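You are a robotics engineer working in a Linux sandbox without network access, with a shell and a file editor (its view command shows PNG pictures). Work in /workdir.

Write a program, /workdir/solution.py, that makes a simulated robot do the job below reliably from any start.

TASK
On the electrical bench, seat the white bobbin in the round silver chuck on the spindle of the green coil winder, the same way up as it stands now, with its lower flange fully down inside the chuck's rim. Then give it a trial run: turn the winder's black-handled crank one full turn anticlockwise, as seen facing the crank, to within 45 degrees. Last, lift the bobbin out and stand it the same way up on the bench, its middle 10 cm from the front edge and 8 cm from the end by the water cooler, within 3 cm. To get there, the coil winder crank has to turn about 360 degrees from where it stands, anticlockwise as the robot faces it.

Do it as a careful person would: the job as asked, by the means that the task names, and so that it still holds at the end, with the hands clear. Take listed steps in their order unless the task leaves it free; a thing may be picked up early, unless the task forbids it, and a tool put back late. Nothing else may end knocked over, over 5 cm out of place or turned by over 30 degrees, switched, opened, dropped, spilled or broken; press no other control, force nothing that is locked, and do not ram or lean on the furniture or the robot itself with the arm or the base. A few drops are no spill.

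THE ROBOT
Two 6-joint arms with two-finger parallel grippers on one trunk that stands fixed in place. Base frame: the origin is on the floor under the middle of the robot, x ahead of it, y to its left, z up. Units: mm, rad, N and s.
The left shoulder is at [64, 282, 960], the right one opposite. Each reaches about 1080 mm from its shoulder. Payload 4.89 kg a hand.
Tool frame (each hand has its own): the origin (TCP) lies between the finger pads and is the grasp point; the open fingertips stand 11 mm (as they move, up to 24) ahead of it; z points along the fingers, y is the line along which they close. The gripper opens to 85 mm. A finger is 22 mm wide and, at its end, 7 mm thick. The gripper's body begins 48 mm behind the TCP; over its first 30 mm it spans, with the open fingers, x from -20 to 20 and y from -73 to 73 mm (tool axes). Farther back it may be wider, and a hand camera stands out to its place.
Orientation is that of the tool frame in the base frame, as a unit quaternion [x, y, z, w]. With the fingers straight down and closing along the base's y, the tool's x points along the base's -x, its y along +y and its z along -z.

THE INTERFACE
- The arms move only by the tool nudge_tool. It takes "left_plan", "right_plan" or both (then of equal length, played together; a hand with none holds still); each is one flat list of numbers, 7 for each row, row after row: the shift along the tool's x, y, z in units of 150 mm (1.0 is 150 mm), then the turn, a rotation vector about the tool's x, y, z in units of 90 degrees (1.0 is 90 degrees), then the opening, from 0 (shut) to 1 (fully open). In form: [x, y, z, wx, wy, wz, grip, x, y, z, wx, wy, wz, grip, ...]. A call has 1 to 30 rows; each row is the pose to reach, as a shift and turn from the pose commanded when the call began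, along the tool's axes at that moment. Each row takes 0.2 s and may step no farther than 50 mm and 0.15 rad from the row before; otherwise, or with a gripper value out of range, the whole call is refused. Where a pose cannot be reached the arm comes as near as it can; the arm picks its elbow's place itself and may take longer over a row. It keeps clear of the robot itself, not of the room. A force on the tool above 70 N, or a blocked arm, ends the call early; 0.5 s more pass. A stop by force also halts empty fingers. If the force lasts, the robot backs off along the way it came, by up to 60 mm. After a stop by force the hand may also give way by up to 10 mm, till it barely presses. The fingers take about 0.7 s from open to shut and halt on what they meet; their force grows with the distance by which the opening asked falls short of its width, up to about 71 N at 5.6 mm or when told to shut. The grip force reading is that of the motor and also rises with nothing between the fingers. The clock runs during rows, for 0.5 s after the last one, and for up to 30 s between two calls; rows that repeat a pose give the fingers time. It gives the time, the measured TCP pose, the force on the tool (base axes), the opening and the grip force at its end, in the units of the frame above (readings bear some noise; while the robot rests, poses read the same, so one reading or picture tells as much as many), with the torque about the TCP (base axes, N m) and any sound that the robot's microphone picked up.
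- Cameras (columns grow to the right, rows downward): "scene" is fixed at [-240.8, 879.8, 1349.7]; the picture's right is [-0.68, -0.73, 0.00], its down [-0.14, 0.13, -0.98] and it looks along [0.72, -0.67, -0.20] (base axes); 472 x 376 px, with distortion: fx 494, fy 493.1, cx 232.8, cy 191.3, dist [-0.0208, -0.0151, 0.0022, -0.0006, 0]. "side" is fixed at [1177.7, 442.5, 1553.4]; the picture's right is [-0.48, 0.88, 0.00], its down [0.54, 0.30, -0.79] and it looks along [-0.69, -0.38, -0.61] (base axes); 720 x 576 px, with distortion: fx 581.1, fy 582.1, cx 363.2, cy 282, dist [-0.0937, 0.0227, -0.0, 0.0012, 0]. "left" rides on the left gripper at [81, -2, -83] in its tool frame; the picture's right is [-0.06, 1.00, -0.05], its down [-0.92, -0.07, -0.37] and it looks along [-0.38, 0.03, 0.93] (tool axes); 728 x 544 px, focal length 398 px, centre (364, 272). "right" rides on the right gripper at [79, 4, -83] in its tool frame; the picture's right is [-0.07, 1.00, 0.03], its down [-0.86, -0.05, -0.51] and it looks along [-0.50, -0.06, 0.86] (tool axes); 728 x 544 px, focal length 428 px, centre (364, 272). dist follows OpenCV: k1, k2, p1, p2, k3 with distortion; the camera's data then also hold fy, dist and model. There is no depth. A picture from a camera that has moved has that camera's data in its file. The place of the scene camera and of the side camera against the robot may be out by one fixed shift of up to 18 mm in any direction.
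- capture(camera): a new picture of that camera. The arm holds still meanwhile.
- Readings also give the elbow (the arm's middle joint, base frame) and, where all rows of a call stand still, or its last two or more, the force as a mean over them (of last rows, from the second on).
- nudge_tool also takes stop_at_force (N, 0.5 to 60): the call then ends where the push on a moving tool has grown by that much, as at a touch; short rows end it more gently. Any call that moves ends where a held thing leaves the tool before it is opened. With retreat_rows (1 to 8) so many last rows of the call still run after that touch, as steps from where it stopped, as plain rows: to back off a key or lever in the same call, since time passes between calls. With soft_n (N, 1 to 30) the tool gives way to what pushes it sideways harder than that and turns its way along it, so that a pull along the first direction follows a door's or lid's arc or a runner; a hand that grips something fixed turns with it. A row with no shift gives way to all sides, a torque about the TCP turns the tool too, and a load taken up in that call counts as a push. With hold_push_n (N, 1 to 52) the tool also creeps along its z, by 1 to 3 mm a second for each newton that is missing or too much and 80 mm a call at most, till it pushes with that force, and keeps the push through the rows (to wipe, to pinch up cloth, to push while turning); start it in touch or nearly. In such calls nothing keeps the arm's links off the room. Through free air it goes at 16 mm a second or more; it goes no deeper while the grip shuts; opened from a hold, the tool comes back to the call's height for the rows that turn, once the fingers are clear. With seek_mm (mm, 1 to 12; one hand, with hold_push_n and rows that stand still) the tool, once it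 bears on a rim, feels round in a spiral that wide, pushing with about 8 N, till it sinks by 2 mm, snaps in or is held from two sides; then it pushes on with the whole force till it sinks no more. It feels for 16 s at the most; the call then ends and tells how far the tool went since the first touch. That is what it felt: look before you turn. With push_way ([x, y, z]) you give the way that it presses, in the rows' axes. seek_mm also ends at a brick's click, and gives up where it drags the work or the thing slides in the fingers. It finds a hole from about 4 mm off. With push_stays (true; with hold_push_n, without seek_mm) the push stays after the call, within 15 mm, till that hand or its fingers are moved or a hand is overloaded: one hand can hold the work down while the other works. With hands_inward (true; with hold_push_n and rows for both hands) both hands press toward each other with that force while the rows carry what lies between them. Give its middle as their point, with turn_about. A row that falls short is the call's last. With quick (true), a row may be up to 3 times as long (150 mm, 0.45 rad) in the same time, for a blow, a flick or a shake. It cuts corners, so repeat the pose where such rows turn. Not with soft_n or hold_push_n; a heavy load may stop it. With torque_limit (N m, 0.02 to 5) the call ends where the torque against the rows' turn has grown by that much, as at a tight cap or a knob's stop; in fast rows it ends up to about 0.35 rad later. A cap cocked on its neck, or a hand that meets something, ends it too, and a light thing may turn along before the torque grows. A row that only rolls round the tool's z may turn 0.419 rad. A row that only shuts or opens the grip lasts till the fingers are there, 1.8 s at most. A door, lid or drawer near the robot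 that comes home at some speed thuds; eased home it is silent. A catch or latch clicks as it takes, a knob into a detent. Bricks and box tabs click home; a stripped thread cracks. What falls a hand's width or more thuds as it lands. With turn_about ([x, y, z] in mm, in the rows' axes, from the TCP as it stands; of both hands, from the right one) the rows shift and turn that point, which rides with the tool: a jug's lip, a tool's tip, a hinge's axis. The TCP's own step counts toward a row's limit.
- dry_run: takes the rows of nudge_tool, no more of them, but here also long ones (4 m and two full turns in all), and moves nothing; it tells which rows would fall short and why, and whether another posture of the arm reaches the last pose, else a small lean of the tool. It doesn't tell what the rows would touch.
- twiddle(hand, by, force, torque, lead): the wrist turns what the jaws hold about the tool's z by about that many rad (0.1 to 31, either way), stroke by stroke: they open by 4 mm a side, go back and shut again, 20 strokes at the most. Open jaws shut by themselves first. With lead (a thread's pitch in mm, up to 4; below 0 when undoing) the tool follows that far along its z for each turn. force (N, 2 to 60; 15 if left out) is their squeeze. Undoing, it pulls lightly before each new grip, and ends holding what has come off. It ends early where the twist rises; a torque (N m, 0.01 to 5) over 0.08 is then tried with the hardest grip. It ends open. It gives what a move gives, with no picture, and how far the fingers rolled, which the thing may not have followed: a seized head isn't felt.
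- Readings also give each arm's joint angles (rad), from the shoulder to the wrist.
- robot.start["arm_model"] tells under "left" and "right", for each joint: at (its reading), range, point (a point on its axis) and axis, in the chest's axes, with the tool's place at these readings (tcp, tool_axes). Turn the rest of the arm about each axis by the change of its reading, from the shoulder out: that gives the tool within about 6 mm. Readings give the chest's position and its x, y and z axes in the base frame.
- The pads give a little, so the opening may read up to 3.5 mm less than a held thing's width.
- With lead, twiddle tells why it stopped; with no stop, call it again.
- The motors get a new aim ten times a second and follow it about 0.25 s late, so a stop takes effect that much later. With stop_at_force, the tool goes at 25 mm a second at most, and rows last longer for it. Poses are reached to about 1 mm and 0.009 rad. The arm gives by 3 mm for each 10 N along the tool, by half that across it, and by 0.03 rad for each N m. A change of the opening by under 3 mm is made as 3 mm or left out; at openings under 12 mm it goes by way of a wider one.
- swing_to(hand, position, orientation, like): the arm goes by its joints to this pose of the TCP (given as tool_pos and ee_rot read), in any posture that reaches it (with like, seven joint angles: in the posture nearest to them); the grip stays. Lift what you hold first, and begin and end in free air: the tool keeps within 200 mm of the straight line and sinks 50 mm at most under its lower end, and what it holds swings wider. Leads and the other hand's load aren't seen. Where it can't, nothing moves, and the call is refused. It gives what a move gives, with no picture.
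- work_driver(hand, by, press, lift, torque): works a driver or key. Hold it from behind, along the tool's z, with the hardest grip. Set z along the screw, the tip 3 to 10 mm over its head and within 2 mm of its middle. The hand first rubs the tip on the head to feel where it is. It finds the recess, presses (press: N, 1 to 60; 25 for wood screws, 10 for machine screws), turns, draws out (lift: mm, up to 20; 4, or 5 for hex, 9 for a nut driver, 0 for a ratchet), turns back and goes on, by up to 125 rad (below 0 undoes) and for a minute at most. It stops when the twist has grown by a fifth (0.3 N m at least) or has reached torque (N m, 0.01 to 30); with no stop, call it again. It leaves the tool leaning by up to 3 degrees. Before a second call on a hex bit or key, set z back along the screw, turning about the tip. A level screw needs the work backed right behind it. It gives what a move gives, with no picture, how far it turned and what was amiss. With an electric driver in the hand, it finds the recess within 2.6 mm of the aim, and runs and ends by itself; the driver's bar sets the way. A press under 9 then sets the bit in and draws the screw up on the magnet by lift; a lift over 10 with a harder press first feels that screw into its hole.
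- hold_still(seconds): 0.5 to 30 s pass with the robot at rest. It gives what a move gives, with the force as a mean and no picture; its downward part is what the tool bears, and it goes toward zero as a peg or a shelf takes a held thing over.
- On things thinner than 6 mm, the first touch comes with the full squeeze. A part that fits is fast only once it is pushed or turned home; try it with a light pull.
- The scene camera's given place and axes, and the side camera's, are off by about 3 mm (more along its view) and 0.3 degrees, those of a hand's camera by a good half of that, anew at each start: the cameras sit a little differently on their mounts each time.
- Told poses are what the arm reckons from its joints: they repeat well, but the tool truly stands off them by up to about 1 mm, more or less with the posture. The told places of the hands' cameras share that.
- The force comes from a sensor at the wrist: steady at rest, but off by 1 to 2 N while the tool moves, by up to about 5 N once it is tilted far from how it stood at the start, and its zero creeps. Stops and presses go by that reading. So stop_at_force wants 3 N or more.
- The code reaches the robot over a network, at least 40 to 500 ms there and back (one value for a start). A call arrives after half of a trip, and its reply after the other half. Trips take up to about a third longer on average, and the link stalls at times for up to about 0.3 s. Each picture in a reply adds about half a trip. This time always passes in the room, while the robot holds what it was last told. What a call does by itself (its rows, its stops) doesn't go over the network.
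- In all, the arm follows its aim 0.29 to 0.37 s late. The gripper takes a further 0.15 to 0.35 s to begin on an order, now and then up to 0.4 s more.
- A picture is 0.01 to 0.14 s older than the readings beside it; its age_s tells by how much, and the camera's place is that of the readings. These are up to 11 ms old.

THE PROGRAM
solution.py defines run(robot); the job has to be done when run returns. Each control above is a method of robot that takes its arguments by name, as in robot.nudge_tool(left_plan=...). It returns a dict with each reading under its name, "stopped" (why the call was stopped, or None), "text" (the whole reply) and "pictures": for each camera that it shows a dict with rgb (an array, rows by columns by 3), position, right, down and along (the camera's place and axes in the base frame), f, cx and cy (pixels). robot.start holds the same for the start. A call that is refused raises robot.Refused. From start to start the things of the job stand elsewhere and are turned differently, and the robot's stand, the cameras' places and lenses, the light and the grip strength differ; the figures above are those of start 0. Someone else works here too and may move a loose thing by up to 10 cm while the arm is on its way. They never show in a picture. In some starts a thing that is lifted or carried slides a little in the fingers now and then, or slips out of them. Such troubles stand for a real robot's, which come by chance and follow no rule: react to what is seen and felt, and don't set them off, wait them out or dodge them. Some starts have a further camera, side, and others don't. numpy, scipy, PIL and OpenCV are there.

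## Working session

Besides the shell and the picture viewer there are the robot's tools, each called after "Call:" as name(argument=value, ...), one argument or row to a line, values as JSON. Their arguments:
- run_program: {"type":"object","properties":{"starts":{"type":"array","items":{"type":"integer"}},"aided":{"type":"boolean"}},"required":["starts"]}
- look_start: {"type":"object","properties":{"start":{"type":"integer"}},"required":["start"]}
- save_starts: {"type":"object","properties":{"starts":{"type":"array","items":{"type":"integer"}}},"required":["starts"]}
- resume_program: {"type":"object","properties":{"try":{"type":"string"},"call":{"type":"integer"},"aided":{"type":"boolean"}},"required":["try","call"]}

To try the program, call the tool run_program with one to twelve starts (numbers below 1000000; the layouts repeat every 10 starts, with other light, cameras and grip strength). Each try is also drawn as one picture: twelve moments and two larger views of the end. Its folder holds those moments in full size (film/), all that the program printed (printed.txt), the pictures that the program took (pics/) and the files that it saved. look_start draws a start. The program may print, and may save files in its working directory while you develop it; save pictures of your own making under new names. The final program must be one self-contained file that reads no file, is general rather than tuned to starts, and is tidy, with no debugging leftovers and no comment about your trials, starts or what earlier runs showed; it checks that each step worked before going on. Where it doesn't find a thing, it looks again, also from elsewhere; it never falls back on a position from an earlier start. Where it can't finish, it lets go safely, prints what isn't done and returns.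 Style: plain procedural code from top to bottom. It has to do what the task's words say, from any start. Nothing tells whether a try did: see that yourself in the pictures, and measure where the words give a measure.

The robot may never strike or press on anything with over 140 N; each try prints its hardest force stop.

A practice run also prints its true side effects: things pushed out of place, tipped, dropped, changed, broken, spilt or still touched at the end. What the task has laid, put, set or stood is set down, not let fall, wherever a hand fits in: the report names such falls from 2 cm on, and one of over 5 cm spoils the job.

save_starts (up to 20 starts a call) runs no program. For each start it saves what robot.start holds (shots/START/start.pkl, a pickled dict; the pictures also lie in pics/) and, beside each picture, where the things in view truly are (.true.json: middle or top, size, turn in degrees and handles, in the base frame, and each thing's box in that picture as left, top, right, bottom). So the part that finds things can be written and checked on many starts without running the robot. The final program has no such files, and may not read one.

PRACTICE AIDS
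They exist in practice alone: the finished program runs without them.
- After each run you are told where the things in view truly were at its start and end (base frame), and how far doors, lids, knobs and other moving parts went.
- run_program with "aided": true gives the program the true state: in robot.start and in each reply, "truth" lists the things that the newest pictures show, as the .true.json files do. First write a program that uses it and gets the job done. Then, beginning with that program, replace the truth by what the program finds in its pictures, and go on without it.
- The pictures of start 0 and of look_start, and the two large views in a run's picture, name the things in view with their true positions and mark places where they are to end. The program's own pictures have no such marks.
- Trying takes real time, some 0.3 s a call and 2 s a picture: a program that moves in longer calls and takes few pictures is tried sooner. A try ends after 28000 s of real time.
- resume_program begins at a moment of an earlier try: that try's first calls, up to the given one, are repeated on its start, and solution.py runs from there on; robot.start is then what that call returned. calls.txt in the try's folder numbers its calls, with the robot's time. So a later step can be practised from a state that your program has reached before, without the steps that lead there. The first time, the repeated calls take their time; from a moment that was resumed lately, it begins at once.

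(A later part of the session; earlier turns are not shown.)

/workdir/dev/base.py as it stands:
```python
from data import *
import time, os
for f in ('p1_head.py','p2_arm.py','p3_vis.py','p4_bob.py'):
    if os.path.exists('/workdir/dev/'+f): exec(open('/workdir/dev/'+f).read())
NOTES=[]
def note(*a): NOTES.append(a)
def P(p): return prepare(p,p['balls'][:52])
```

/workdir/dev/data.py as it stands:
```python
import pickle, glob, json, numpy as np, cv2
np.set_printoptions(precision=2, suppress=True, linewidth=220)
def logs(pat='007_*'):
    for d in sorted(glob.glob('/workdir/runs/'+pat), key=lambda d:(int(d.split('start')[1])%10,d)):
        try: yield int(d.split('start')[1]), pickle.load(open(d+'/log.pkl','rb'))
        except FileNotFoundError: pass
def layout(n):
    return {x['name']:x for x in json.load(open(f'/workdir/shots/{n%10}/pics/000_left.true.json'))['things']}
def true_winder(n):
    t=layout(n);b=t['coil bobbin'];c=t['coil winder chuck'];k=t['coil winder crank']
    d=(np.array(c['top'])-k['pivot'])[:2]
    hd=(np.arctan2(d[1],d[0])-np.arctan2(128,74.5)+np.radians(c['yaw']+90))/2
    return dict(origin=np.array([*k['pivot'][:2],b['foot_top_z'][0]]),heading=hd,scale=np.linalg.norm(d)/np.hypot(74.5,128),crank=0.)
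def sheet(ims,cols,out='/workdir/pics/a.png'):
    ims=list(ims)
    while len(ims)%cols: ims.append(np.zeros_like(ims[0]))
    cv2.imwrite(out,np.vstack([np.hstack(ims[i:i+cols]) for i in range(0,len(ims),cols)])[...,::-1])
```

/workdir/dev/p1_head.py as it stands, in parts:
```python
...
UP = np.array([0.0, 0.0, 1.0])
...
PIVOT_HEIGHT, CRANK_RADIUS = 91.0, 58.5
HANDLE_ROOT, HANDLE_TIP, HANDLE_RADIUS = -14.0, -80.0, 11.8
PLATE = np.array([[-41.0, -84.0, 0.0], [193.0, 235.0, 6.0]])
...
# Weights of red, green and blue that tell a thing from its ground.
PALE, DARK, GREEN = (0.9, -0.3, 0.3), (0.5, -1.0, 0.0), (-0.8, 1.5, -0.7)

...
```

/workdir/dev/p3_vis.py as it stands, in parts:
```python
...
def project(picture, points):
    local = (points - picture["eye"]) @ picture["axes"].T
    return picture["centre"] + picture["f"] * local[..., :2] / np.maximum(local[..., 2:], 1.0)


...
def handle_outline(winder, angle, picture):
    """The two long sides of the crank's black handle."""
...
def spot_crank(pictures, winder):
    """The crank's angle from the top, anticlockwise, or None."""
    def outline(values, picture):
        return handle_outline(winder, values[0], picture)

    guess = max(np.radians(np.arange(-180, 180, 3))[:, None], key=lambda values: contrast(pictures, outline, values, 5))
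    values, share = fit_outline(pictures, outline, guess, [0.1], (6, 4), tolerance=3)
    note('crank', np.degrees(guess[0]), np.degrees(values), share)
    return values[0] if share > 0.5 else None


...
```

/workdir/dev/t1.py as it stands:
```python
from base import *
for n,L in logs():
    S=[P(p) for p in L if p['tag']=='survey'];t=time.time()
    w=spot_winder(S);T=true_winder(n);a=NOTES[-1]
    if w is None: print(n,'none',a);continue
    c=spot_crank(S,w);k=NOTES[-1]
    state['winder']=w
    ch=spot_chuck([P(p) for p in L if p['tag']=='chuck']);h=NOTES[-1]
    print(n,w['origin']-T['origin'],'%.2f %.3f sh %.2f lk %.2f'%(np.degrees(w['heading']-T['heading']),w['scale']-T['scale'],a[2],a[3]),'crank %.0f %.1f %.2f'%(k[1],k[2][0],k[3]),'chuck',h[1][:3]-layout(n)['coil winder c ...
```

View /workdir/pics/a.png

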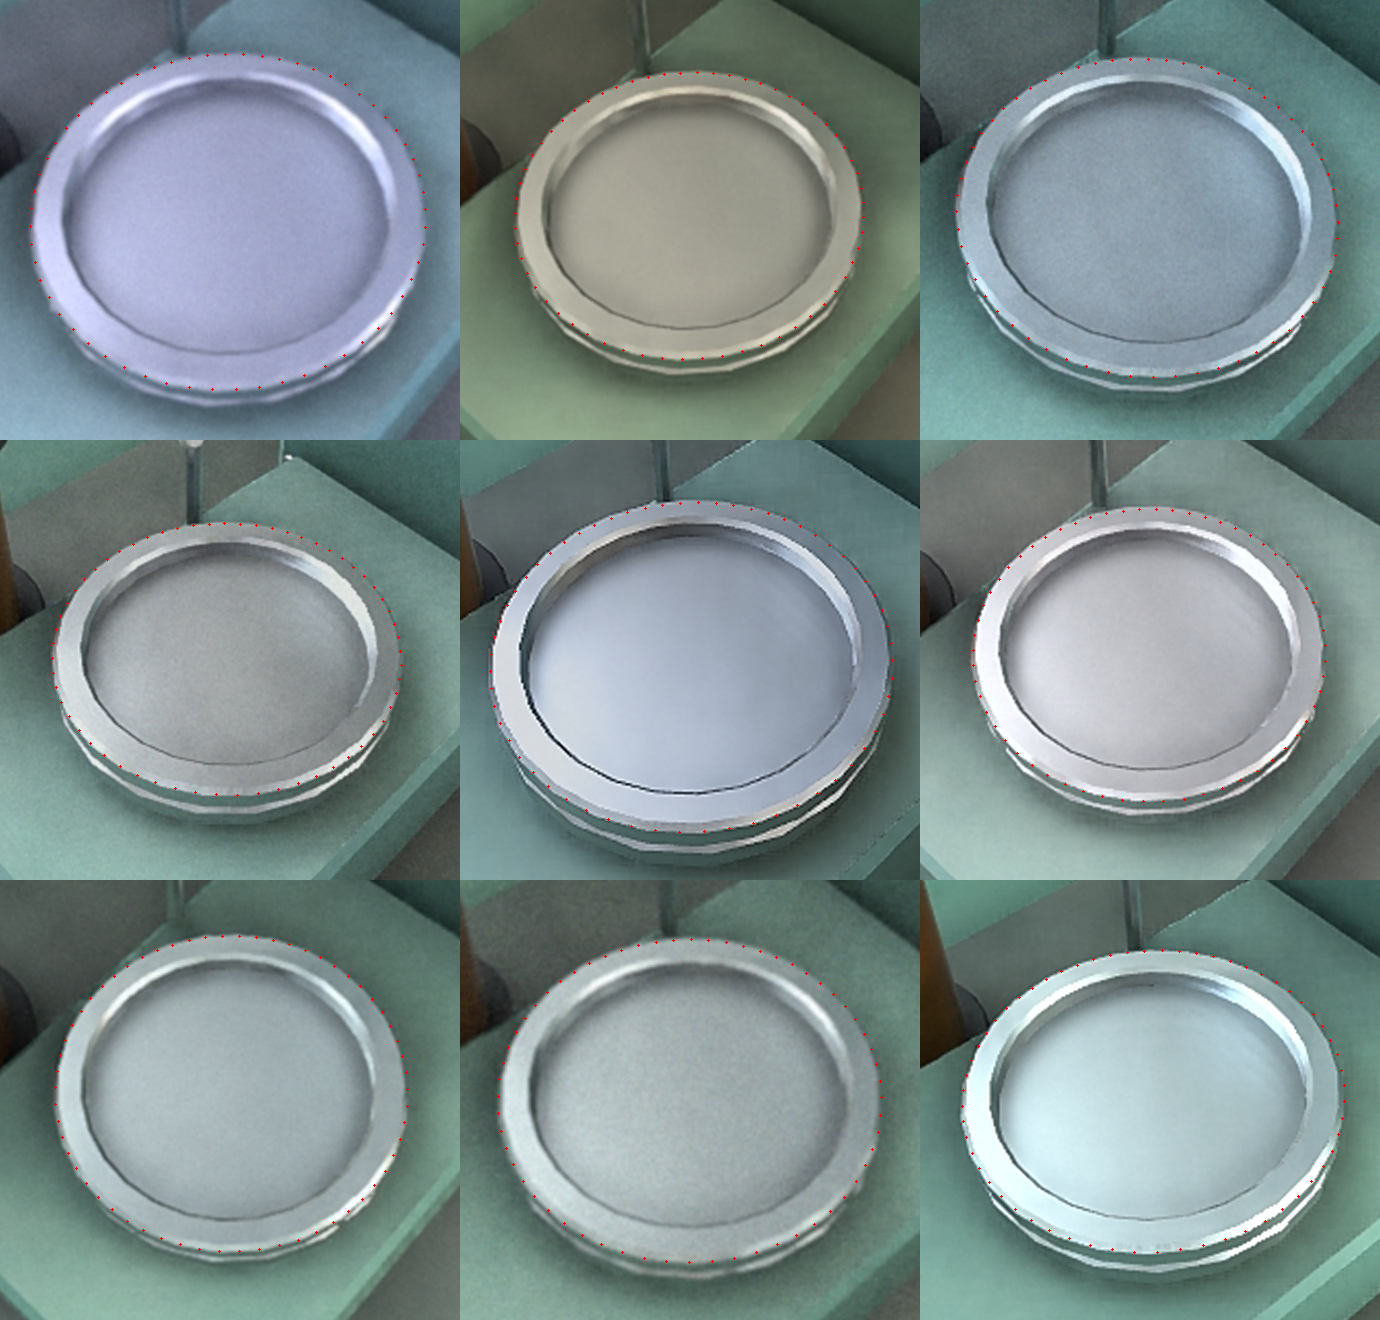

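Call:
run_program(
  starts=[20,36],
  aided=true,
)

```text
start 20: the program ran to its end; ended at 68 s after 39 calls; force stops 0; side effects: none; picture: runs/011_start20/film.png
truly, at the start (base frame, mm): coil bobbin middle [783.0, 302.0, 929.0], turned -149.0 degrees; coil winder chuck top [814.0, 151.0, 958.0], turned -86.0 degrees; coil winder crank middle [720.0, 16.0, 1028.0], turned to -0.0 degrees (shut 0.0, open 360.0); coil winder zero button middle [801.0, 22.0, 1058.0], slid to -0.0 (shut 0.0, open 4.0)
truly, at the end (base frame, mm): coil bobbin middle [814.0, 152.0, 981.0], turned -137.0 degrees; coil winder chuck top [814.0, 151.0, 958.0], turned -86.0 degrees; coil winder crank middle [720.0, 16.0, 1028.0], turned to 0.0 degrees (shut 0.0, open 360.0)
truly, parts that move: coil winder crank turns from 0 (shut) to 360 (open) degrees: -0 at the start, -0 to -0 on the way, 0 at the end; coil winder zero button slides from 0 (shut) to 4 (open) mm: -0 at the start, -0 to -0 on the way, -0 at the end; coil winder spindle turns from 0 (shut) to 360 (open) degrees: -0 at the start, -0 to -0 on the way, 0 at the end; coil winder supply spool turns from 0 (shut) to 360 (open) degrees: 0 at the start, 0 to 0 on the way, 0 at the end; fuse tester test button slides from 0 (shut) to 4 (open) mm: -0 at the start, -0 to -0 on the way, -0 at the end; electrical bench pliers drawer slides from 0 (shut) to 348 (open) mm: 0 at the start, 0 to 0 on the way, 0 at the end; electrical bench bobbins drawer slides from 0 (shut) to 348 (open) mm: 0 at the start, 0 to 0 on the way, 0 at the end
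Not done: turn the crank; stand the bobbin on the bench. Reason: the crank's handle could not be made out

start 36: the program ran to its end; ended at 151 s after 75 calls; force stops 0; side effects: none; picture: runs/011_start36/film.png
truly, at the start (base frame, mm): coil bobbin middle [652.0, 62.0, 846.0], turned 10.0 degrees; coil winder chuck top [839.0, 33.0, 872.0], turned -89.0 degrees; coil winder crank middle [750.0, -85.0, 935.0], turned to -0.0 degrees (shut 0.0, open 360.0); cartridge fuse middle [722.0, 230.0, 859.0], turned -115.0 degrees; cartridge fuse middle [716.0, 321.0, 859.0], turned -89.0 degrees; cartridge fuse middle [715.0, 372.0, 859.0], turned -89.0 degrees; cartridge fuse middle [714.0, 424.0, 859.0], turned -89.0 degrees; coil winder zero button middle [823.0, -83.0, 961.0], slid to -0.0 (shut 0.0, open 4.0); fuse tester test button middle [858.0, 382.0, 869.0], slid to -0.0 (shut 0.0, open 4.0); coil winder spindle middle [839.0, 33.0, 870.0], turned to -0.0 degrees (shut 0.0, open 360.0)
truly, at the end (base frame, mm): coil bobbin middle [839.0, 33.0, 892.0], turned 5.0 degrees; coil winder chuck top [839.0, 33.0, 872.0], turned -89.0 degrees; coil winder crank middle [750.0, -84.0, 935.0], turned to 361.0 degrees (shut 0.0, open 360.0)
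truly, parts that move: coil winder crank turns from 0 (shut) to 360 (open) degrees: -0 at the start, -0 to 361 on the way, 361 at the end; coil winder zero button slides from 0 (shut) to 4 (open) mm: -0 at the start, -0 to -0 on the way, -0 at the end; fuse tester test button slides from 0 (shut) to 4 (open) mm: -0 at the start, -0 to -0 on the way, -0 at the end; coil winder spindle turns from 0 (shut) to 360 (open) degrees: -0 at the start, -0 to 1444.1 on the way, 1444.1 at the end; coil winder supply spool turns from 0 (shut) to 360 (open) degrees: 0 at the start, 0 to 631.9 on the way, 631.9 at the end; electrical bench pliers drawer slides from 0 (shut) to 313 (open) mm: 0 at the start, 0 to 0 on the way, 0 at the end; electrical bench bobbins drawer slides from 0 (shut) to 313 (open) mm: 0 at the start, 0 to 0 on the way, 0 at the end
Not done: turn the crank; stand the bobbin on the bench. Reason: the crank's handle could not be made out
```

```bash
cd /workdir/dev && cat > show.py <<'E'
from data import *
import sys
def fmt(x):
    if isinstance(x,dict): return 'foot %s tilt %s D %.1f H %.1f'%(x['foot'].round(1),np.degrees(x['axis'][:2]).round(1),2*x['radius'],x['height'])
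    if isinstance(x,(float,np.floating)): return '%.2f'%x
    if isinstance(x,(list,tuple,np.ndarray)): return str(np.round(np.array(x,float),2 if np.abs(x).max()<=1 else 1))
    return str(x)[:70]
only=sys.argv[2].split(',') if len(sys.argv)>2 else None
for n,L in logs(sys.argv[1]):
    print('==',n)
    for i,p in enumerate(L):
        if p['tag']=='note' and (not only or p['what'][0] in only): print(i,round(p['clock']),*map(fmt,p['what']))
        if only and 'move' in only and p['tag']=='move': print(i,round(p['clock']),'move',p['hand'],p['end'][0],(p['end'][0]-p['path'][-1][0]).round(1),p['force'],p['width'],p['stopped'])
        if only and 'pic' in only and 'rgb' in p: print(i,round(p['clock']),'pic',p['tag'],p['hand'],p['truth'].get('coil bobbin',{}).get('centre'),p['truth'].get('coil bobbin',{}).get('tilt'))
E
python show.py 011_start36; python show.py 011_start20 crank,seated,held,down,cpu
cat > v2.py <<'E'
from base import *
ims=[]
for n,L in logs('011*'):
    for p in [p for p in L if p['tag']=='check_crank'][-3:]:
        q=P(p);w=p['st']['winder'];im=np.ascontiguousarray(p['rgb']).copy()
        o=handle_outline(w,0.,q)
        for x in project(q,o[0][o[4]]): cv2.circle(im,tuple(np.round(x).astype(int)),1,(255,0,0),-1)
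        ims.append(cv2.resize(im[::-1,::-1],(480,360),interpolation=cv2.INTER_AREA))
sheet(ims,3)
E
python v2.py
```

```text
== 36
4 5 winder [777.  -85.7 820.6   0.    0.9] 0.96 0.79
5 5 crank 3.00 [0.64] 0.96
6 5 corner [-192.6 -194.3] 1.00
7 5 bobbin foot [656.2  58.4 820.3] tilt [0.2 0.4] D 52.0 H 38.9 [1.   0.28 0.41 0.28]
15 19 chuck [839.5  33.5 877.3  34.3] [-3.7  2.1  4.4  0.1] 0.94
20 23 bobbin foot [655.1  60.6 823.9] tilt [0.1 0.3] D 52.2 H 38.8 [1.   0.14 0.15 0.15]
21 23 confirm foot [652.8  62.  828. ] tilt [-0.1  0.4] D 50.9 H 38.2 0.99 [-3.4  3.6  7.6]
24 25 bobbin foot [654.2  60.8 825.9] tilt [-0.4  0.5] D 51.7 H 38.6 [1.   0.   0.12 0.  ]
25 25 confirm foot [653.1  61.9 827.8] tilt [-0.4  0.5] D 50.9 H 38.2 1.00 [ 0.32 -0.11 -0.12]
28 28 bobbin foot [652.8  62.4 827.2] tilt [-0.3  0.4] D 50.7 H 39.4 [0.92 0.   0.   0.  ]
29 28 confirm foot [652.8  62.4 827.1] tilt [-0.4  0.5] D 50.7 H 39.5 0.93 [-0.3   0.52 -0.71]
30 31 grip 50.60 70.20
32 36 carry None
34 36 held foot [830.6  42.1 881.6] tilt [-0.5  0.7] D 50.8 H 39.5 0.90 [-8.5  9.1 -8.8]
37 38 held foot [839.9  33.8 885.4] tilt [ 0. -0.] D 50.8 H 39.5 0.95 [-0.03  0.23  0.27]
39 41 down stopped in row 11 (left hand): the force on the tool changed by as muc [0.1 0.2 2.4] [-0.7  0.2  0.6]
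45 49 bobbin foot [842.   31.8 870.6] tilt [-0.4  0.9] D 51.6 H 39.2 [0.94 0.   0.16 0.21]
46 49 confirm foot [840.3  32.4 873.4] tilt [-0.8  1.7] D 50.7 H 39.2 0.98 [ 0.8 -1.1  2. ]
47 49 seated [ 0.8 -1.1  2. ] 1.89
50 52 crank 3.00 [0.59] 0.95
54 64 push [31.6 29.1] 0.00 [-1.2 -7.  -1.1] 20.50 None
56 66 push [62.6 59.1] 1.86 [-3.2 -9.8  2.4] 20.50 None
58 68 push [90.  86.5] 4.45 [ 0.3 -5.3 10.8] 20.50 None
62 82 push [117.5 119.5] 7.05 [-1.7  9.6  8.8] 20.50 None
64 84 push [148.5 151.5] 5.57 [-3.3  9.6  3.1] 20.50 None
68 97 push [182.5 182.5] 3.34 [-5.6 12.4 -0.1] 20.80 None
70 99 push [210. 210.] 3.34 [-3.9  8.5 -2. ] 20.80 None
74 113 push [241.  239.5] 3.34 [-2.6  7.7 -9. ] 20.50 None
76 115 push [270. 270.] 4.45 [ -2.3   3.4 -18. ] 20.50 None
80 128 push [301. 301.] 4.45 [-3.4 -6.2 -8.1] 20.50 None
82 131 push [332. 332.] 4.45 [-5.5 -9.5 -1.6] 20.50 None
84 133 push [360. 360.] 4.45 [ -4.9 -10.    1.8] 20.50 None
89 140 crank -15.00 [-12.5] 0.42
92 143 crank -69.00 [-73.3] 0.00
95 145 crank -9.00 [-10.7] 0.35
98 151 cpu 5.13
== 20
5 5 crank 3.00 [0.19] 0.97
34 38 held foot [ 811.6  147.8 1006.1] tilt [0.7 0.3] D 58.2 H 42.3 0.91 [-1.8 -1.   0.2]
37 41 held foot [814.1 148.3 972.2] tilt [-0. -0.] D 58.2 H 42.5 0.95 [-0.09  0.33 -0.33]
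39 44 down stopped in row 11 (left hand): the force on the tool changed by as muc [0.1 0.3 2.3] [-0.3  0.3  0.9]
47 53 seated [ 1.4 -0.8  2. ] 1.60
50 57 crank 3.00 [3.] 0.00
53 60 crank 3.00 [3.] 0.00
56 62 crank 3.00 [3.] 0.00
59 68 cpu 5.25
```

View /workdir/pics/a.png

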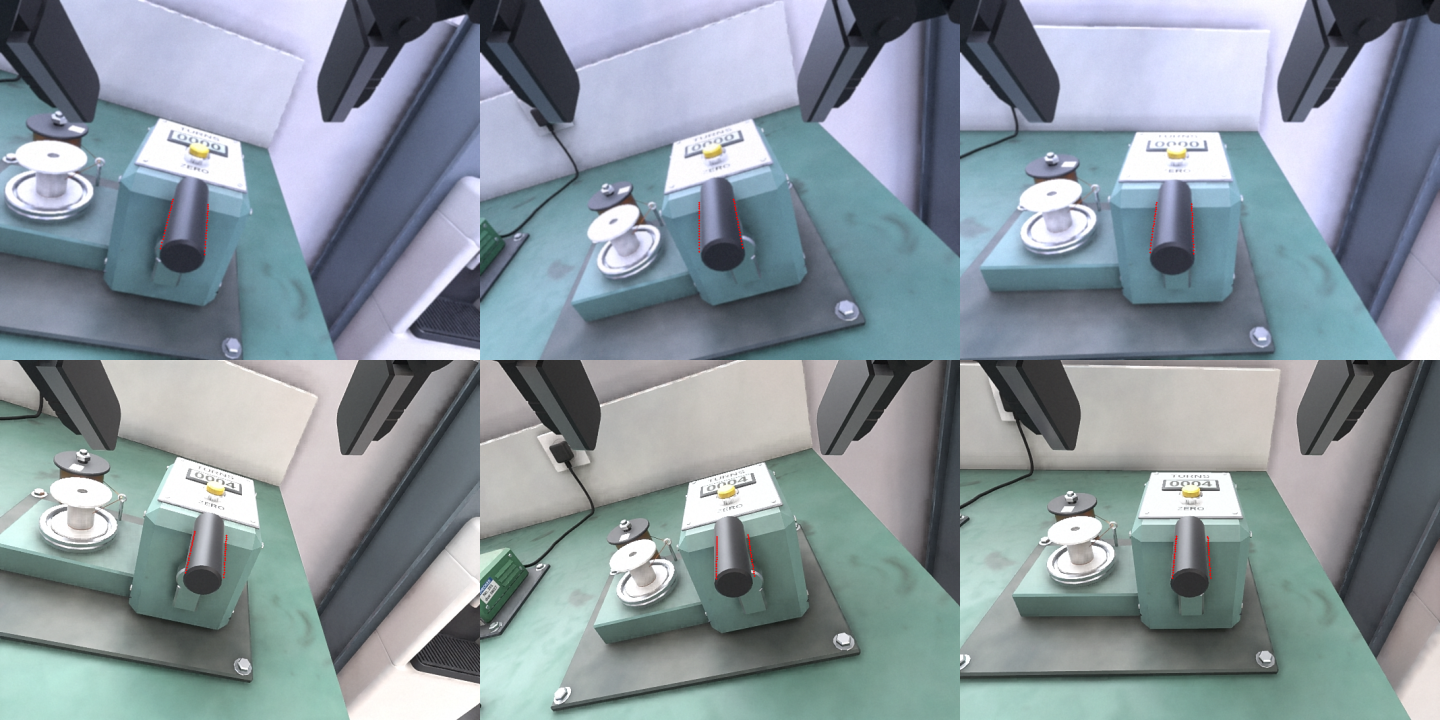

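```bash
cd /workdir/dev && sed -i 's/PALE, DARK, GREEN = (0.9, -0.3, 0.3), (0.5, -1.0, 0.0)/PALE, DARK, GREEN = (0.9, -0.3, 0.3), (1.5, -2.0, 0.25)/; s/-80.0, 11.8/-80.0, 11.4/' p1_head.py && python t1.py && python show.py 011_start36 move,pic | sed -n 18,34p
cat > v2.py <<'E'
from base import *
ims=[]
for n,L in logs('011*'):
    for p in [p for p in L if p['tag']=='check_crank']:
        spot_crank([P(p)],p['st']['winder']);print(NOTES[-1][1:],end=' ')
    if n==36:
      for i in (27,33,36):
        p=L[i];ims.append(cv2.resize(np.ascontiguousarray(p['rgb'])[::-1,::-1],(480,360),interpolation=cv2.INTER_AREA))
        print(p['pose'][1].T@(p['truth']['coil bobbin']['centre']+UP*19-p['pose'][0]),p['width'])
sheet(ims,3)
E
python v2.py
```

```text
20 [-2.13 -1.49  2.79] -0.41 -0.003 sh 0.84 lk 0.82 crank 0 -0.6 1.00 chuck [-1.08 -2.32  8.68] 37.80 0.92 t 2.4
21 [-0.8 -0.4  0.1] -0.31 -0.003 sh 0.91 lk 0.87 crank 0 -0.3 1.00 chuck [-0.89  0.77  6.  ] 37.87 0.92 t 1.7
22 [ 2.06 -1.34 -0.68] 0.13 -0.001 sh 0.74 lk 0.80 crank 0 0.5 0.99 chuck [ 1.09 -0.62  7.  ] 37.92 0.94 t 2.5
23 [ 3.16 -0.47 -4.6 ] -0.39 0.007 sh 0.98 lk 0.75 crank 0 -2.0 0.89 chuck [-1.3   0.5   3.62] 38.24 0.96 t 2.1
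24 [-0.13 -0.57  0.06] -0.80 -0.007 sh 0.94 lk 0.87 crank 0 -0.8 1.00 chuck [ 0.82 -0.72  5.26] 37.53 0.98 t 2.5
25 [ 1.05 -1.1  -6.18] 0.27 0.015 sh 0.68 lk 0.85 crank 3 1.1 0.97 chuck [0.54 1.87 7.15] 38.40 0.90 t 2.0
36 [ 2.15 -1.74 -4.89] -0.37 0.008 sh 0.98 lk 0.80 crank 0 0.6 1.00 chuck [0.67 0.34 4.9 ] 38.06 0.98 t 2.0
27 [-3.37 -0.36 -1.1 ] -0.30 -0.004 sh 0.92 lk 0.89 crank 0 0.3 1.00 chuck [-2.78  0.84  6.31] 37.70 0.97 t 2.6
28 [-8.23 -1.18  2.2 ] -0.56 -0.010 sh 0.96 lk 0.90 crank -3 -0.3 1.00 chuck [-5.66 -1.45  7.77] 37.58 0.87 t 2.1
29 [ 3.49 -1.5  -4.6 ] -0.05 -0.000 sh 0.93 lk 0.88 crank 0 -0.8 1.00 chuck [ 0.17 -0.08  4.36] 37.97 0.94 t 2.1
23 25 pic pick_up left [652.0, 62.0, 846.0] 0
26 28 move left [653.   61.8 862.4] [-0.1 -0.1  0.4] [-0.4, -0.2, 0.0] 70.4 None
27 28 pic pick_up left [652.0, 62.0, 846.0] 0
31 36 move left [839.2  32.1 926. ] [-0.7 -0.6  0.5] [-1.2, -0.1, -0.9] 49.3 None
33 36 pic measure_held left [830.0, 42.0, 901.0] 0
35 38 move left [849.   23.  929.3] [ 0.4  0.  -0.2] [-1.4, -0.1, -0.3] 49.3 None
36 38 pic measure_held left [839.0, 33.0, 904.0] 1
38 41 move left [848.7  23.  917.7] [ 0.1  0.2 16.4] [-0.7, 0.2, 0.6] 49.3 stopped in row 11 (left hand): the force on the tool changed by as much as was asked; the commanded pose now lies on the row's line, as far along as the tool got
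40 46 move left [843.9  27.8 987. ] [ 0.5 -0.6 -0.3] [-0.4, 0.4, -0.2] 69.4 None
41 47 move left [861.3  68.2 991.1] [-0.6 -0.  -0.1] [-0.8, 0.3, -0.2] 69.4 None
42 47 pic put_bobbin left [839.0, 33.0, 892.0] 0
43 49 move left [810.7  20.6 991.3] [ 0.2 -0.1  0.1] [-0.7, -0.2, -0.4] 69.4 None
44 49 pic put_bobbin left [839.0, 33.0, 892.0] 0
48 52 move left [ 692.1  -73.6 1049.7] [ 0.2 -0.3  0.7] [-1.4, 0.2, -0.3] 85.1 None
49 52 pic check_crank left [839.0, 33.0, 892.0] 0
51 56 move left [ 692.5 -108.8  991.2] [-0.1 -0.  -0.9] [-1.0, 2.0, -1.9] 39.0 None
52 59 move left [721.5 -84.3 959.7] [-0.2  0.1  0.1] [-0.3, 2.2, -2.4] 39.0 None
(np.float64(3.0000000000000004), array([3.]), 0.0) (np.float64(0.0), array([-0.81]), np.float64(1.0)) (np.float64(3.0000000000000004), array([3.]), 0.0) (np.float64(3.0000000000000004), array([0.07]), np.float64(1.0)) (np.float64(3.0000000000000004), array([1.17]), np.float64(0.975)) (np.float64(3.0000000000000004), array([1.92]), np.float64(1.0)) (np.float64(3.0000000000000004), array([1.43]), np.float64(1.0)) [ 0.18 -0.59 -2.72] 70.4
[14.54 -0.12  2.71] 49.3
[15.16 -0.64  3.1 ] 49.3
```

View /workdir/pics/a.png

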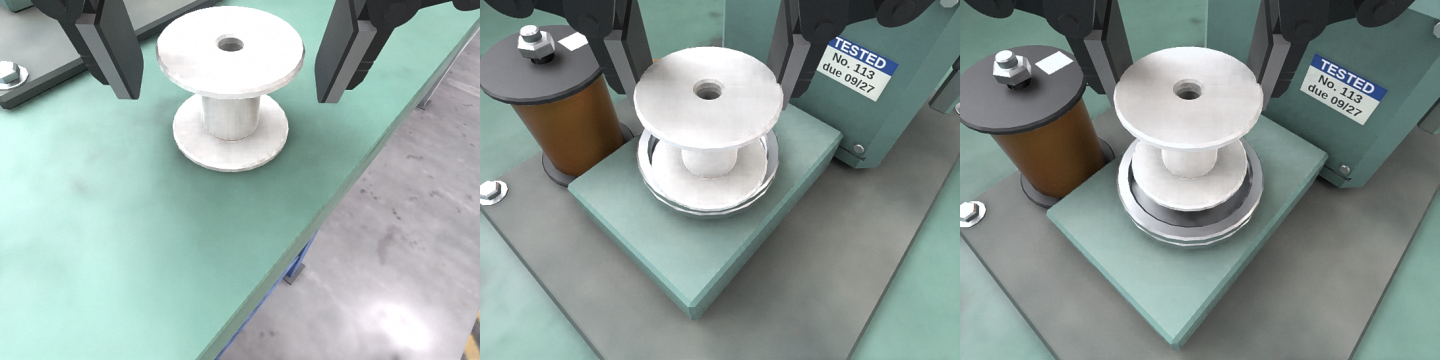

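```bash
cd /workdir/dev && sed -i 's/guess, \[0.1\], (6, 4), tolerance=3/guess, [0.1], (14, 8, 5), tolerance=3.5/' p3_vis.py && python v2.py && sh build.sh
```

```text
(np.float64(3.0000000000000004), array([-0.31]), np.float64(0.925)) (np.float64(0.0), array([-0.8]), np.float64(1.0)) (np.float64(3.0000000000000004), array([-0.31]), np.float64(1.0)) (np.float64(3.0000000000000004), array([0.08]), np.float64(1.0)) (np.float64(3.0000000000000004), array([1.17]), np.float64(0.975)) (np.float64(3.0000000000000004), array([1.91]), np.float64(1.0)) (np.float64(3.0000000000000004), array([1.43]), np.float64(1.0)) [ 0.18 -0.59 -2.72] 70.4
[14.54 -0.12  2.71] 49.3
[15.16 -0.64  3.1 ] 49.3
1105 ../solution.py
```

Call:
run_program(
  starts=[20,21,22,23,24,25,26,27,28,29],
  aided=true,
)

```text
start 20: the program ran to its end; ended at 198 s after 92 calls; force stops 0; side effects: none; picture: runs/012_start20/film.png
truly, at the start (base frame, mm): coil bobbin middle [783.0, 302.0, 929.0], turned -149.0 degrees; coil winder chuck top [814.0, 151.0, 958.0], turned -86.0 degrees; coil winder crank middle [720.0, 16.0, 1028.0], turned to -0.0 degrees (shut 0.0, open 360.0); coil winder zero button middle [801.0, 22.0, 1058.0], slid to -0.0 (shut 0.0, open 4.0)
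truly, at the end (base frame, mm): coil bobbin middle [666.0, -98.0, 929.0], turned -161.0 degrees; coil winder chuck top [814.0, 151.0, 958.0], turned -86.0 degrees; coil winder crank middle [720.0, 15.0, 1028.0], turned to 359.2 degrees (shut 0.0, open 360.0)
truly, parts that move: coil winder crank turns from 0 (shut) to 360 (open) degrees: -0 at the start, -0.4 to 359.3 on the way, 359.2 at the end; coil winder zero button slides from 0 (shut) to 4 (open) mm: -0 at the start, -0 to -0 on the way, -0 at the end; coil winder spindle turns from 0 (shut) to 360 (open) degrees: -0 at the start, -1.7 to 1437 on the way, 1437 at the end; coil winder supply spool turns from 0 (shut) to 360 (open) degrees: 0 at the start, 0 to 664.5 on the way, 664.4 at the end; fuse tester test button slides from 0 (shut) to 4 (open) mm: -0 at the start, -0 to -0 on the way, -0 at the end; electrical bench pliers drawer slides from 0 (shut) to 348 (open) mm: 0 at the start, 0 to 0 on the way, 0 at the end; electrical bench bobbins drawer slides from 0 (shut) to 348 (open) mm: 0 at the start, 0 to 0 on the way, 0 at the end

start 21: the program ran to its end; ended at 182 s after 93 calls; force stops 0; side effects: none; picture: runs/012_start21/film.png
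truly, at the start (base frame, mm): coil bobbin middle [723.0, 106.0, 830.0], turned 111.0 degrees; coil winder chuck top [762.0, -44.0, 855.0], turned -142.0 degrees; coil winder crank middle [616.0, -42.0, 917.0], turned to -0.0 degrees (shut 0.0, open 360.0); coil winder zero button middle [661.0, -99.0, 943.0], slid to -0.0 (shut 0.0, open 4.0); coil winder spindle middle [762.0, -44.0, 852.0], turned to -0.0 degrees (shut 0.0, open 360.0); cartridge fuse middle [879.0, 193.0, 843.0], turned -142.0 degrees; coil winder supply spool middle [831.0, -86.0, 852.0], turned to 0.0 degrees (shut 0.0, open 360.0); cartridge fuse middle [919.0, 224.0, 843.0], turned -142.0 degrees
truly, at the end (base frame, mm): coil bobbin middle [517.0, -61.0, 830.0], turned 27.0 degrees; coil winder chuck top [762.0, -44.0, 855.0], turned -142.0 degrees; coil winder crank middle [616.0, -42.0, 917.0], turned to 359.7 degrees (shut 0.0, open 360.0)
truly, parts that move: coil winder crank turns from 0 (shut) to 360 (open) degrees: -0 at the start, -0.1 to 359.7 on the way, 359.7 at the end; coil winder zero button slides from 0 (shut) to 4 (open) mm: -0 at the start, -0 to -0 on the way, -0 at the end; coil winder spindle turns from 0 (shut) to 360 (open) degrees: -0 at the start, -0.2 to 1438.9 on the way, 1438.9 at the end; coil winder supply spool turns from 0 (shut) to 360 (open) degrees: 0 at the start, 0 to 578.6 on the way, 578.6 at the end; fuse tester test button slides from 0 (shut) to 4 (open) mm: -0 at the start, -0 to -0 on the way, -0 at the end; electrical bench pliers drawer slides from 0 (shut) to 309 (open) mm: 48.2 at the start, 48.2 to 48.2 on the way, 48.2 at the end

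start 22: the program ran to its end; ended at 175 s after 92 calls; force stops 0; side effects: none; picture: runs/012_start22/film.png
truly, at the start (base frame, mm): coil bobbin middle [691.0, 143.0, 918.0], turned 74.0 degrees; coil winder chuck top [837.0, 83.0, 946.0], turned -89.0 degrees; coil winder crank middle [740.0, -45.0, 1014.0], turned to -0.0 degrees (shut 0.0, open 360.0); electrical bench top top [893.0, 1182.0, 896.0], turned -89.0 degrees
truly, at the end (base frame, mm): coil bobbin middle [682.0, -154.0, 918.0], turned 75.0 degrees; coil winder chuck top [837.0, 83.0, 946.0], turned -89.0 degrees; coil winder crank middle [740.0, -46.0, 1014.0], turned to 357.5 degrees (shut 0.0, open 360.0); electrical bench top top [893.0, 1182.0, 896.0], turned -89.0 degrees
truly, parts that move: coil winder crank turns from 0 (shut) to 360 (open) degrees: -0 at the start, -0 to 359.9 on the way, 357.5 at the end; coil winder spindle turns from 0 (shut) to 360 (open) degrees: -0 at the start, -0 to 1439.5 on the way, 1430 at the end; coil winder supply spool turns from 0 (shut) to 360 (open) degrees: 0 at the start, 0 to 606.6 on the way, 606.6 at the end; coil winder zero button slides from 0 (shut) to 4 (open) mm: -0 at the start, -0 to -0 on the way, -0 at the end; fuse tester test button slides from 0 (shut) to 4 (open) mm: -0 at the start, -0 to -0 on the way, -0 at the end; electrical bench pliers drawer slides from 0 (shut) to 340 (open) mm: 0 at the start, 0 to 0 on the way, 0 at the end; electrical bench bobbins drawer slides from 0 (shut) to 340 (open) mm: 0 at the start, 0 to 0 on the way, 0 at the end

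start 23: the program ran to its end; ended at 178 s after 92 calls; force stops 0; side effects: none; picture: runs/012_start23/film.png
truly, at the start (base frame, mm): coil bobbin middle [746.0, 114.0, 806.0], turned 136.0 degrees; coil winder chuck top [950.0, 101.0, 832.0], turned -84.0 degrees; coil winder crank middle [873.0, -19.0, 893.0], turned to -0.0 degrees (shut 0.0, open 360.0); cartridge fuse middle [815.0, 323.0, 821.0], turned -84.0 degrees; cartridge fuse middle [810.0, 371.0, 821.0], turned -84.0 degrees
truly, at the end (base frame, mm): coil bobbin middle [835.0, -111.0, 806.0], turned 167.0 degrees; coil winder chuck top [950.0, 101.0, 832.0], turned -84.0 degrees; coil winder crank middle [873.0, -19.0, 893.0], turned to 358.5 degrees (shut 0.0, open 360.0)
truly, parts that move: coil winder crank turns from 0 (shut) to 360 (open) degrees: -0 at the start, -0.4 to 358.5 on the way, 358.5 at the end; coil winder spindle turns from 0 (shut) to 360 (open) degrees: -0 at the start, -1.7 to 1434 on the way, 1434 at the end; coil winder supply spool turns from 0 (shut) to 360 (open) degrees: 0 at the start, 0 to 604.3 on the way, 604.3 at the end; coil winder zero button slides from 0 (shut) to 4 (open) mm: -0 at the start, -0 to -0 on the way, -0 at the end; fuse tester test button slides from 0 (shut) to 4 (open) mm: -0 at the start, -0 to -0 on the way, -0 at the end; electrical bench pliers drawer slides from 0 (shut) to 303 (open) mm: 48.1 at the start, 48.1 to 48.1 on the way, 48.1 at the end; electrical bench bobbins drawer slides from 0 (shut) to 303 (open) mm: 0 at the start, 0 to 0 on the way, 0 at the end

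start 24: the program ran to its end; ended at 217 s after 92 calls; force stops 0; side effects: none; picture: runs/012_start24/film.png
truly, at the start (base frame, mm): coil bobbin middle [682.0, 184.0, 829.0], turned 106.0 degrees; coil winder chuck top [828.0, 101.0, 855.0], turned -89.0 degrees; coil winder crank middle [738.0, -16.0, 918.0], turned to -0.0 degrees (shut 0.0, open 360.0); electrical bench top top [892.0, 1111.0, 809.0], turned -89.0 degrees; cartridge fuse middle [709.0, 308.0, 844.0], turned -125.0 degrees; cartridge fuse middle [709.0, 390.0, 844.0], turned -89.0 degrees; cartridge fuse middle [708.0, 443.0, 844.0], turned -89.0 degrees; cartridge fuse middle [708.0, 495.0, 844.0], turned -89.0 degrees; coil winder zero button middle [810.0, -15.0, 945.0], slid to -0.0 (shut 0.0, open 4.0); fuse tester test button middle [851.0, 450.0, 852.0], slid to -0.0 (shut 0.0, open 4.0); coil winder spindle middle [828.0, 101.0, 853.0], turned to -0.0 degrees (shut 0.0, open 360.0)
truly, at the end (base frame, mm): coil bobbin middle [689.0, -109.0, 829.0], turned 159.0 degrees; coil winder chuck top [828.0, 101.0, 855.0], turned -89.0 degrees; coil winder crank middle [738.0, -15.0, 918.0], turned to 361.5 degrees (shut 0.0, open 360.0); electrical bench top top [892.0, 1111.0, 809.0], turned -89.0 degrees
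truly, parts that move: coil winder crank turns from 0 (shut) to 360 (open) degrees: -0 at the start, -0 to 361.5 on the way, 361.5 at the end; coil winder zero button slides from 0 (shut) to 4 (open) mm: -0 at the start, -0 to -0 on the way, -0 at the end; fuse tester test button slides from 0 (shut) to 4 (open) mm: -0 at the start, -0 to -0 on the way, -0 at the end; coil winder spindle turns from 0 (shut) to 360 (open) degrees: -0 at the start, -0 to 1445.8 on the way, 1445.8 at the end; coil winder supply spool turns from 0 (shut) to 360 (open) degrees: 0 at the start, 0 to 652.4 on the way, 652.4 at the end; electrical bench pliers drawer slides from 0 (shut) to 313 (open) mm: 59.9 at the start, 59.9 to 59.9 on the way, 59.9 at the end; electrical bench bobbins drawer slides from 0 (shut) to 313 (open) mm: 0 at the start, 0 to 0 on the way, 0 at the end

start 25: the program ran to its end; ended at 238 s after 116 calls; force stops 0; side effects: none; picture: runs/012_start25/film.png
truly, at the start (base frame, mm): coil bobbin middle [663.0, 110.0, 914.0], turned 94.0 degrees; coil winder chuck top [818.0, -51.0, 943.0], turned -95.0 degrees; coil winder crank middle [707.0, -168.0, 1011.0], turned to -0.0 degrees (shut 0.0, open 360.0); coil winder zero button middle [786.0, -174.0, 1040.0], slid to -0.0 (shut 0.0, open 4.0)
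truly, at the end (base frame, mm): coil bobbin middle [641.0, -276.0, 914.0], turned 133.0 degrees; coil winder chuck top [818.0, -51.0, 943.0], turned -95.0 degrees; coil winder crank middle [707.0, -167.0, 1011.0], turned to 361.2 degrees (shut 0.0, open 360.0)
truly, parts that move: coil winder crank turns from 0 (shut) to 360 (open) degrees: -0 at the start, -0 to 361.9 on the way, 361.2 at the end; coil winder zero button slides from 0 (shut) to 4 (open) mm: -0 at the start, -0 to -0 on the way, -0 at the end; coil winder spindle turns from 0 (shut) to 360 (open) degrees: -0 at the start, -0 to 1447.4 on the way, 1444.6 at the end; coil winder supply spool turns from 0 (shut) to 360 (open) degrees: 0 at the start, 0 to 675.9 on the way, 675.9 at the end; fuse tester test button slides from 0 (shut) to 4 (open) mm: -0 at the start, -0 to -0 on the way, -0 at the end; electrical bench pliers drawer slides from 0 (shut) to 341 (open) mm: 0 at the start, 0 to 0 on the way, 0 at the end; electrical bench bobbins drawer slides from 0 (shut) to 341 (open) mm: 0 at the start, 0 to 0 on the way, 0 at the end

start 26: the program ran to its end; ended at 217 s after 92 calls; force stops 0; side effects: none; picture: runs/012_start26/film.png
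truly, at the start (base frame, mm): coil bobbin middle [652.0, 62.0, 846.0], turned 10.0 degrees; coil winder chuck top [839.0, 33.0, 872.0], turned -89.0 degrees; coil winder crank middle [750.0, -84.0, 935.0], turned to -0.0 degrees (shut 0.0, open 360.0); cartridge fuse middle [722.0, 230.0, 859.0], turned -115.0 degrees; cartridge fuse middle [716.0, 321.0, 859.0], turned -89.0 degrees; coil winder zero button middle [823.0, -82.0, 961.0], slid to -0.0 (shut 0.0, open 4.0); cartridge fuse middle [715.0, 373.0, 859.0], turned -89.0 degrees; coil winder spindle middle [839.0, 33.0, 870.0], turned to -0.0 degrees (shut 0.0, open 360.0); cartridge fuse middle [714.0, 425.0, 859.0], turned -89.0 degrees
truly, at the end (base frame, mm): coil bobbin middle [704.0, -181.0, 846.0], turned 77.0 degrees; coil winder chuck top [839.0, 33.0, 872.0], turned -89.0 degrees; coil winder crank middle [750.0, -84.0, 935.0], turned to 361.5 degrees (shut 0.0, open 360.0)
truly, parts that move: coil winder crank turns from 0 (shut) to 360 (open) degrees: -0 at the start, -0 to 361.5 on the way, 361.5 at the end; coil winder zero button slides from 0 (shut) to 4 (open) mm: -0 at the start, -0 to -0 on the way, -0 at the end; coil winder spindle turns from 0 (shut) to 360 (open) degrees: -0 at the start, -0 to 1446 on the way, 1445.9 at the end; coil winder supply spool turns from 0 (shut) to 360 (open) degrees: 0 at the start, 0 to 667.9 on the way, 667.9 at the end; electrical bench pliers drawer slides from 0 (shut) to 313 (open) mm: 0 at the start, 0 to 0 on the way, 0 at the end; electrical bench bobbins drawer slides from 0 (shut) to 313 (open) mm: 0 at the start, 0 to 0 on the way, 0 at the end

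start 27: the program ran to its end; ended at 191 s after 92 calls; force stops 0; side effects: none; picture: runs/012_start27/film.png
truly, at the start (base frame, mm): coil bobbin middle [721.0, 265.0, 847.0], turned 128.0 degrees; coil winder chuck top [807.0, 141.0, 872.0], turned -86.0 degrees; coil winder crank middle [722.0, 19.0, 935.0], turned to -0.0 degrees (shut 0.0, open 360.0); cartridge fuse middle [659.0, 349.0, 861.0], turned -67.0 degrees; cartridge fuse middle [672.0, 426.0, 861.0], turned -86.0 degrees; cartridge fuse middle [669.0, 478.0, 861.0], turned -86.0 degrees; cartridge fuse middle [665.0, 529.0, 861.0], turned -86.0 degrees; coil winder spindle middle [807.0, 141.0, 870.0], turned to -0.0 degrees (shut 0.0, open 360.0); coil winder zero button middle [795.0, 24.0, 962.0], slid to -0.0 (shut 0.0, open 4.0); coil winder supply spool middle [882.0, 175.0, 869.0], turned to 0.0 degrees (shut 0.0, open 360.0); electrical bench pliers drawer middle [665.0, 423.0, 698.0], slid to 60.2 (shut 0.0, open 315.0)
truly, at the end (base frame, mm): coil bobbin middle [676.0, -73.0, 847.0], turned -135.0 degrees; coil winder chuck top [807.0, 141.0, 872.0], turned -86.0 degrees; coil winder crank middle [722.0, 19.0, 935.0], turned to 360.1 degrees (shut 0.0, open 360.0); cartridge fuse middle [659.0, 349.0, 861.0], turned -67.0 degrees
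truly, parts that move: coil winder crank turns from 0 (shut) to 360 (open) degrees: -0 at the start, -0.5 to 360.1 on the way, 360.1 at the end; coil winder spindle turns from 0 (shut) to 360 (open) degrees: -0 at the start, -2 to 1440.2 on the way, 1440.2 at the end; coil winder zero button slides from 0 (shut) to 4 (open) mm: -0 at the start, -0 to -0 on the way, -0 at the end; coil winder supply spool turns from 0 (shut) to 360 (open) degrees: 0 at the start, 0 to 674.4 on the way, 674.4 at the end; electrical bench pliers drawer slides from 0 (shut) to 315 (open) mm: 60.2 at the start, 60.2 to 60.2 on the way, 60.2 at the end; fuse tester test button slides from 0 (shut) to 4 (open) mm: -0 at the start, -0 to -0 on the way, -0 at the end; electrical bench bobbins drawer slides from 0 (shut) to 315 (open) mm: 0 at the start, 0 to 0 on the way, 0 at the end

start 28: the program ran to its end; ended at 175 s after 92 calls; force stops 0; side effects: none; picture: runs/012_start28/film.png
truly, at the start (base frame, mm): coil bobbin middle [613.0, 185.0, 923.0], turned -139.0 degrees; coil winder chuck top [829.0, 36.0, 951.0], turned -92.0 degrees; coil winder crank middle [723.0, -86.0, 1020.0], turned to -0.0 degrees (shut 0.0, open 360.0); cartridge fuse middle [712.0, 306.0, 939.0], turned -92.0 degrees; coil winder zero button middle [803.0, -89.0, 1049.0], slid to -0.0 (shut 0.0, open 4.0); cartridge fuse middle [714.0, 361.0, 939.0], turned -92.0 degrees
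truly, at the end (base frame, mm): coil bobbin middle [654.0, -187.0, 923.0], turned -123.0 degrees; coil winder chuck top [829.0, 36.0, 951.0], turned -92.0 degrees; coil winder crank middle [723.0, -89.0, 1020.0], turned to 355.7 degrees (shut 0.0, open 360.0)
truly, parts that move: coil winder crank turns from 0 (shut) to 360 (open) degrees: -0 at the start, -0.3 to 355.7 on the way, 355.7 at the end; coil winder zero button slides from 0 (shut) to 4 (open) mm: -0 at the start, -0 to -0 on the way, -0 at the end; coil winder spindle turns from 0 (shut) to 360 (open) degrees: -0 at the start, -1.1 to 1422.9 on the way, 1422.9 at the end; coil winder supply spool turns from 0 (shut) to 360 (open) degrees: 0 at the start, 0 to 673.2 on the way, 673.1 at the end; fuse tester test button slides from 0 (shut) to 4 (open) mm: -0 at the start, -0 to -0 on the way, -0 at the end; electrical bench pliers drawer slides from 0 (shut) to 343 (open) mm: 30.6 at the start, 30.6 to 30.6 on the way, 30.6 at the end; electrical bench bobbins drawer slides from 0 (shut) to 343 (open) mm: 62.5 at the start, 62.5 to 62.5 on the way, 62.5 at the end

start 29: the program ran to its end; ended at 222 s after 115 calls; force stops 0; side effects: none; picture: runs/012_start29/film.png
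truly, at the start (base frame, mm): coil bobbin middle [605.0, -104.0, 906.0], turned -122.0 degrees; coil winder chuck top [840.0, -70.0, 934.0], turned -96.0 degrees; coil winder crank middle [729.0, -183.0, 1001.0], turned to -0.0 degrees (shut 0.0, open 360.0); coil winder zero button middle [806.0, -191.0, 1030.0], slid to -0.0 (shut 0.0, open 4.0)
truly, at the end (base frame, mm): coil bobbin middle [657.0, -283.0, 906.0], turned -83.0 degrees; coil winder chuck top [840.0, -70.0, 934.0], turned -96.0 degrees; coil winder crank middle [729.0, -183.0, 1001.0], turned to 360.2 degrees (shut 0.0, open 360.0)
truly, parts that move: coil winder crank turns from 0 (shut) to 360 (open) degrees: -0 at the start, -0 to 360.2 on the way, 360.2 at the end; coil winder zero button slides from 0 (shut) to 4 (open) mm: -0 at the start, -0 to -0 on the way, -0 at the end; coil winder spindle turns from 0 (shut) to 360 (open) degrees: -0 at the start, -0.1 to 1440.7 on the way, 1440.7 at the end; coil winder supply spool turns from 0 (shut) to 360 (open) degrees: 0 at the start, 0 to 693.7 on the way, 693.7 at the end; fuse tester test button slides from 0 (shut) to 4 (open) mm: -0 at the start, -0 to -0 on the way, -0 at the end; electrical bench pliers drawer slides from 0 (shut) to 336 (open) mm: 0 at the start, 0 to 0 on the way, 0 at the end
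```

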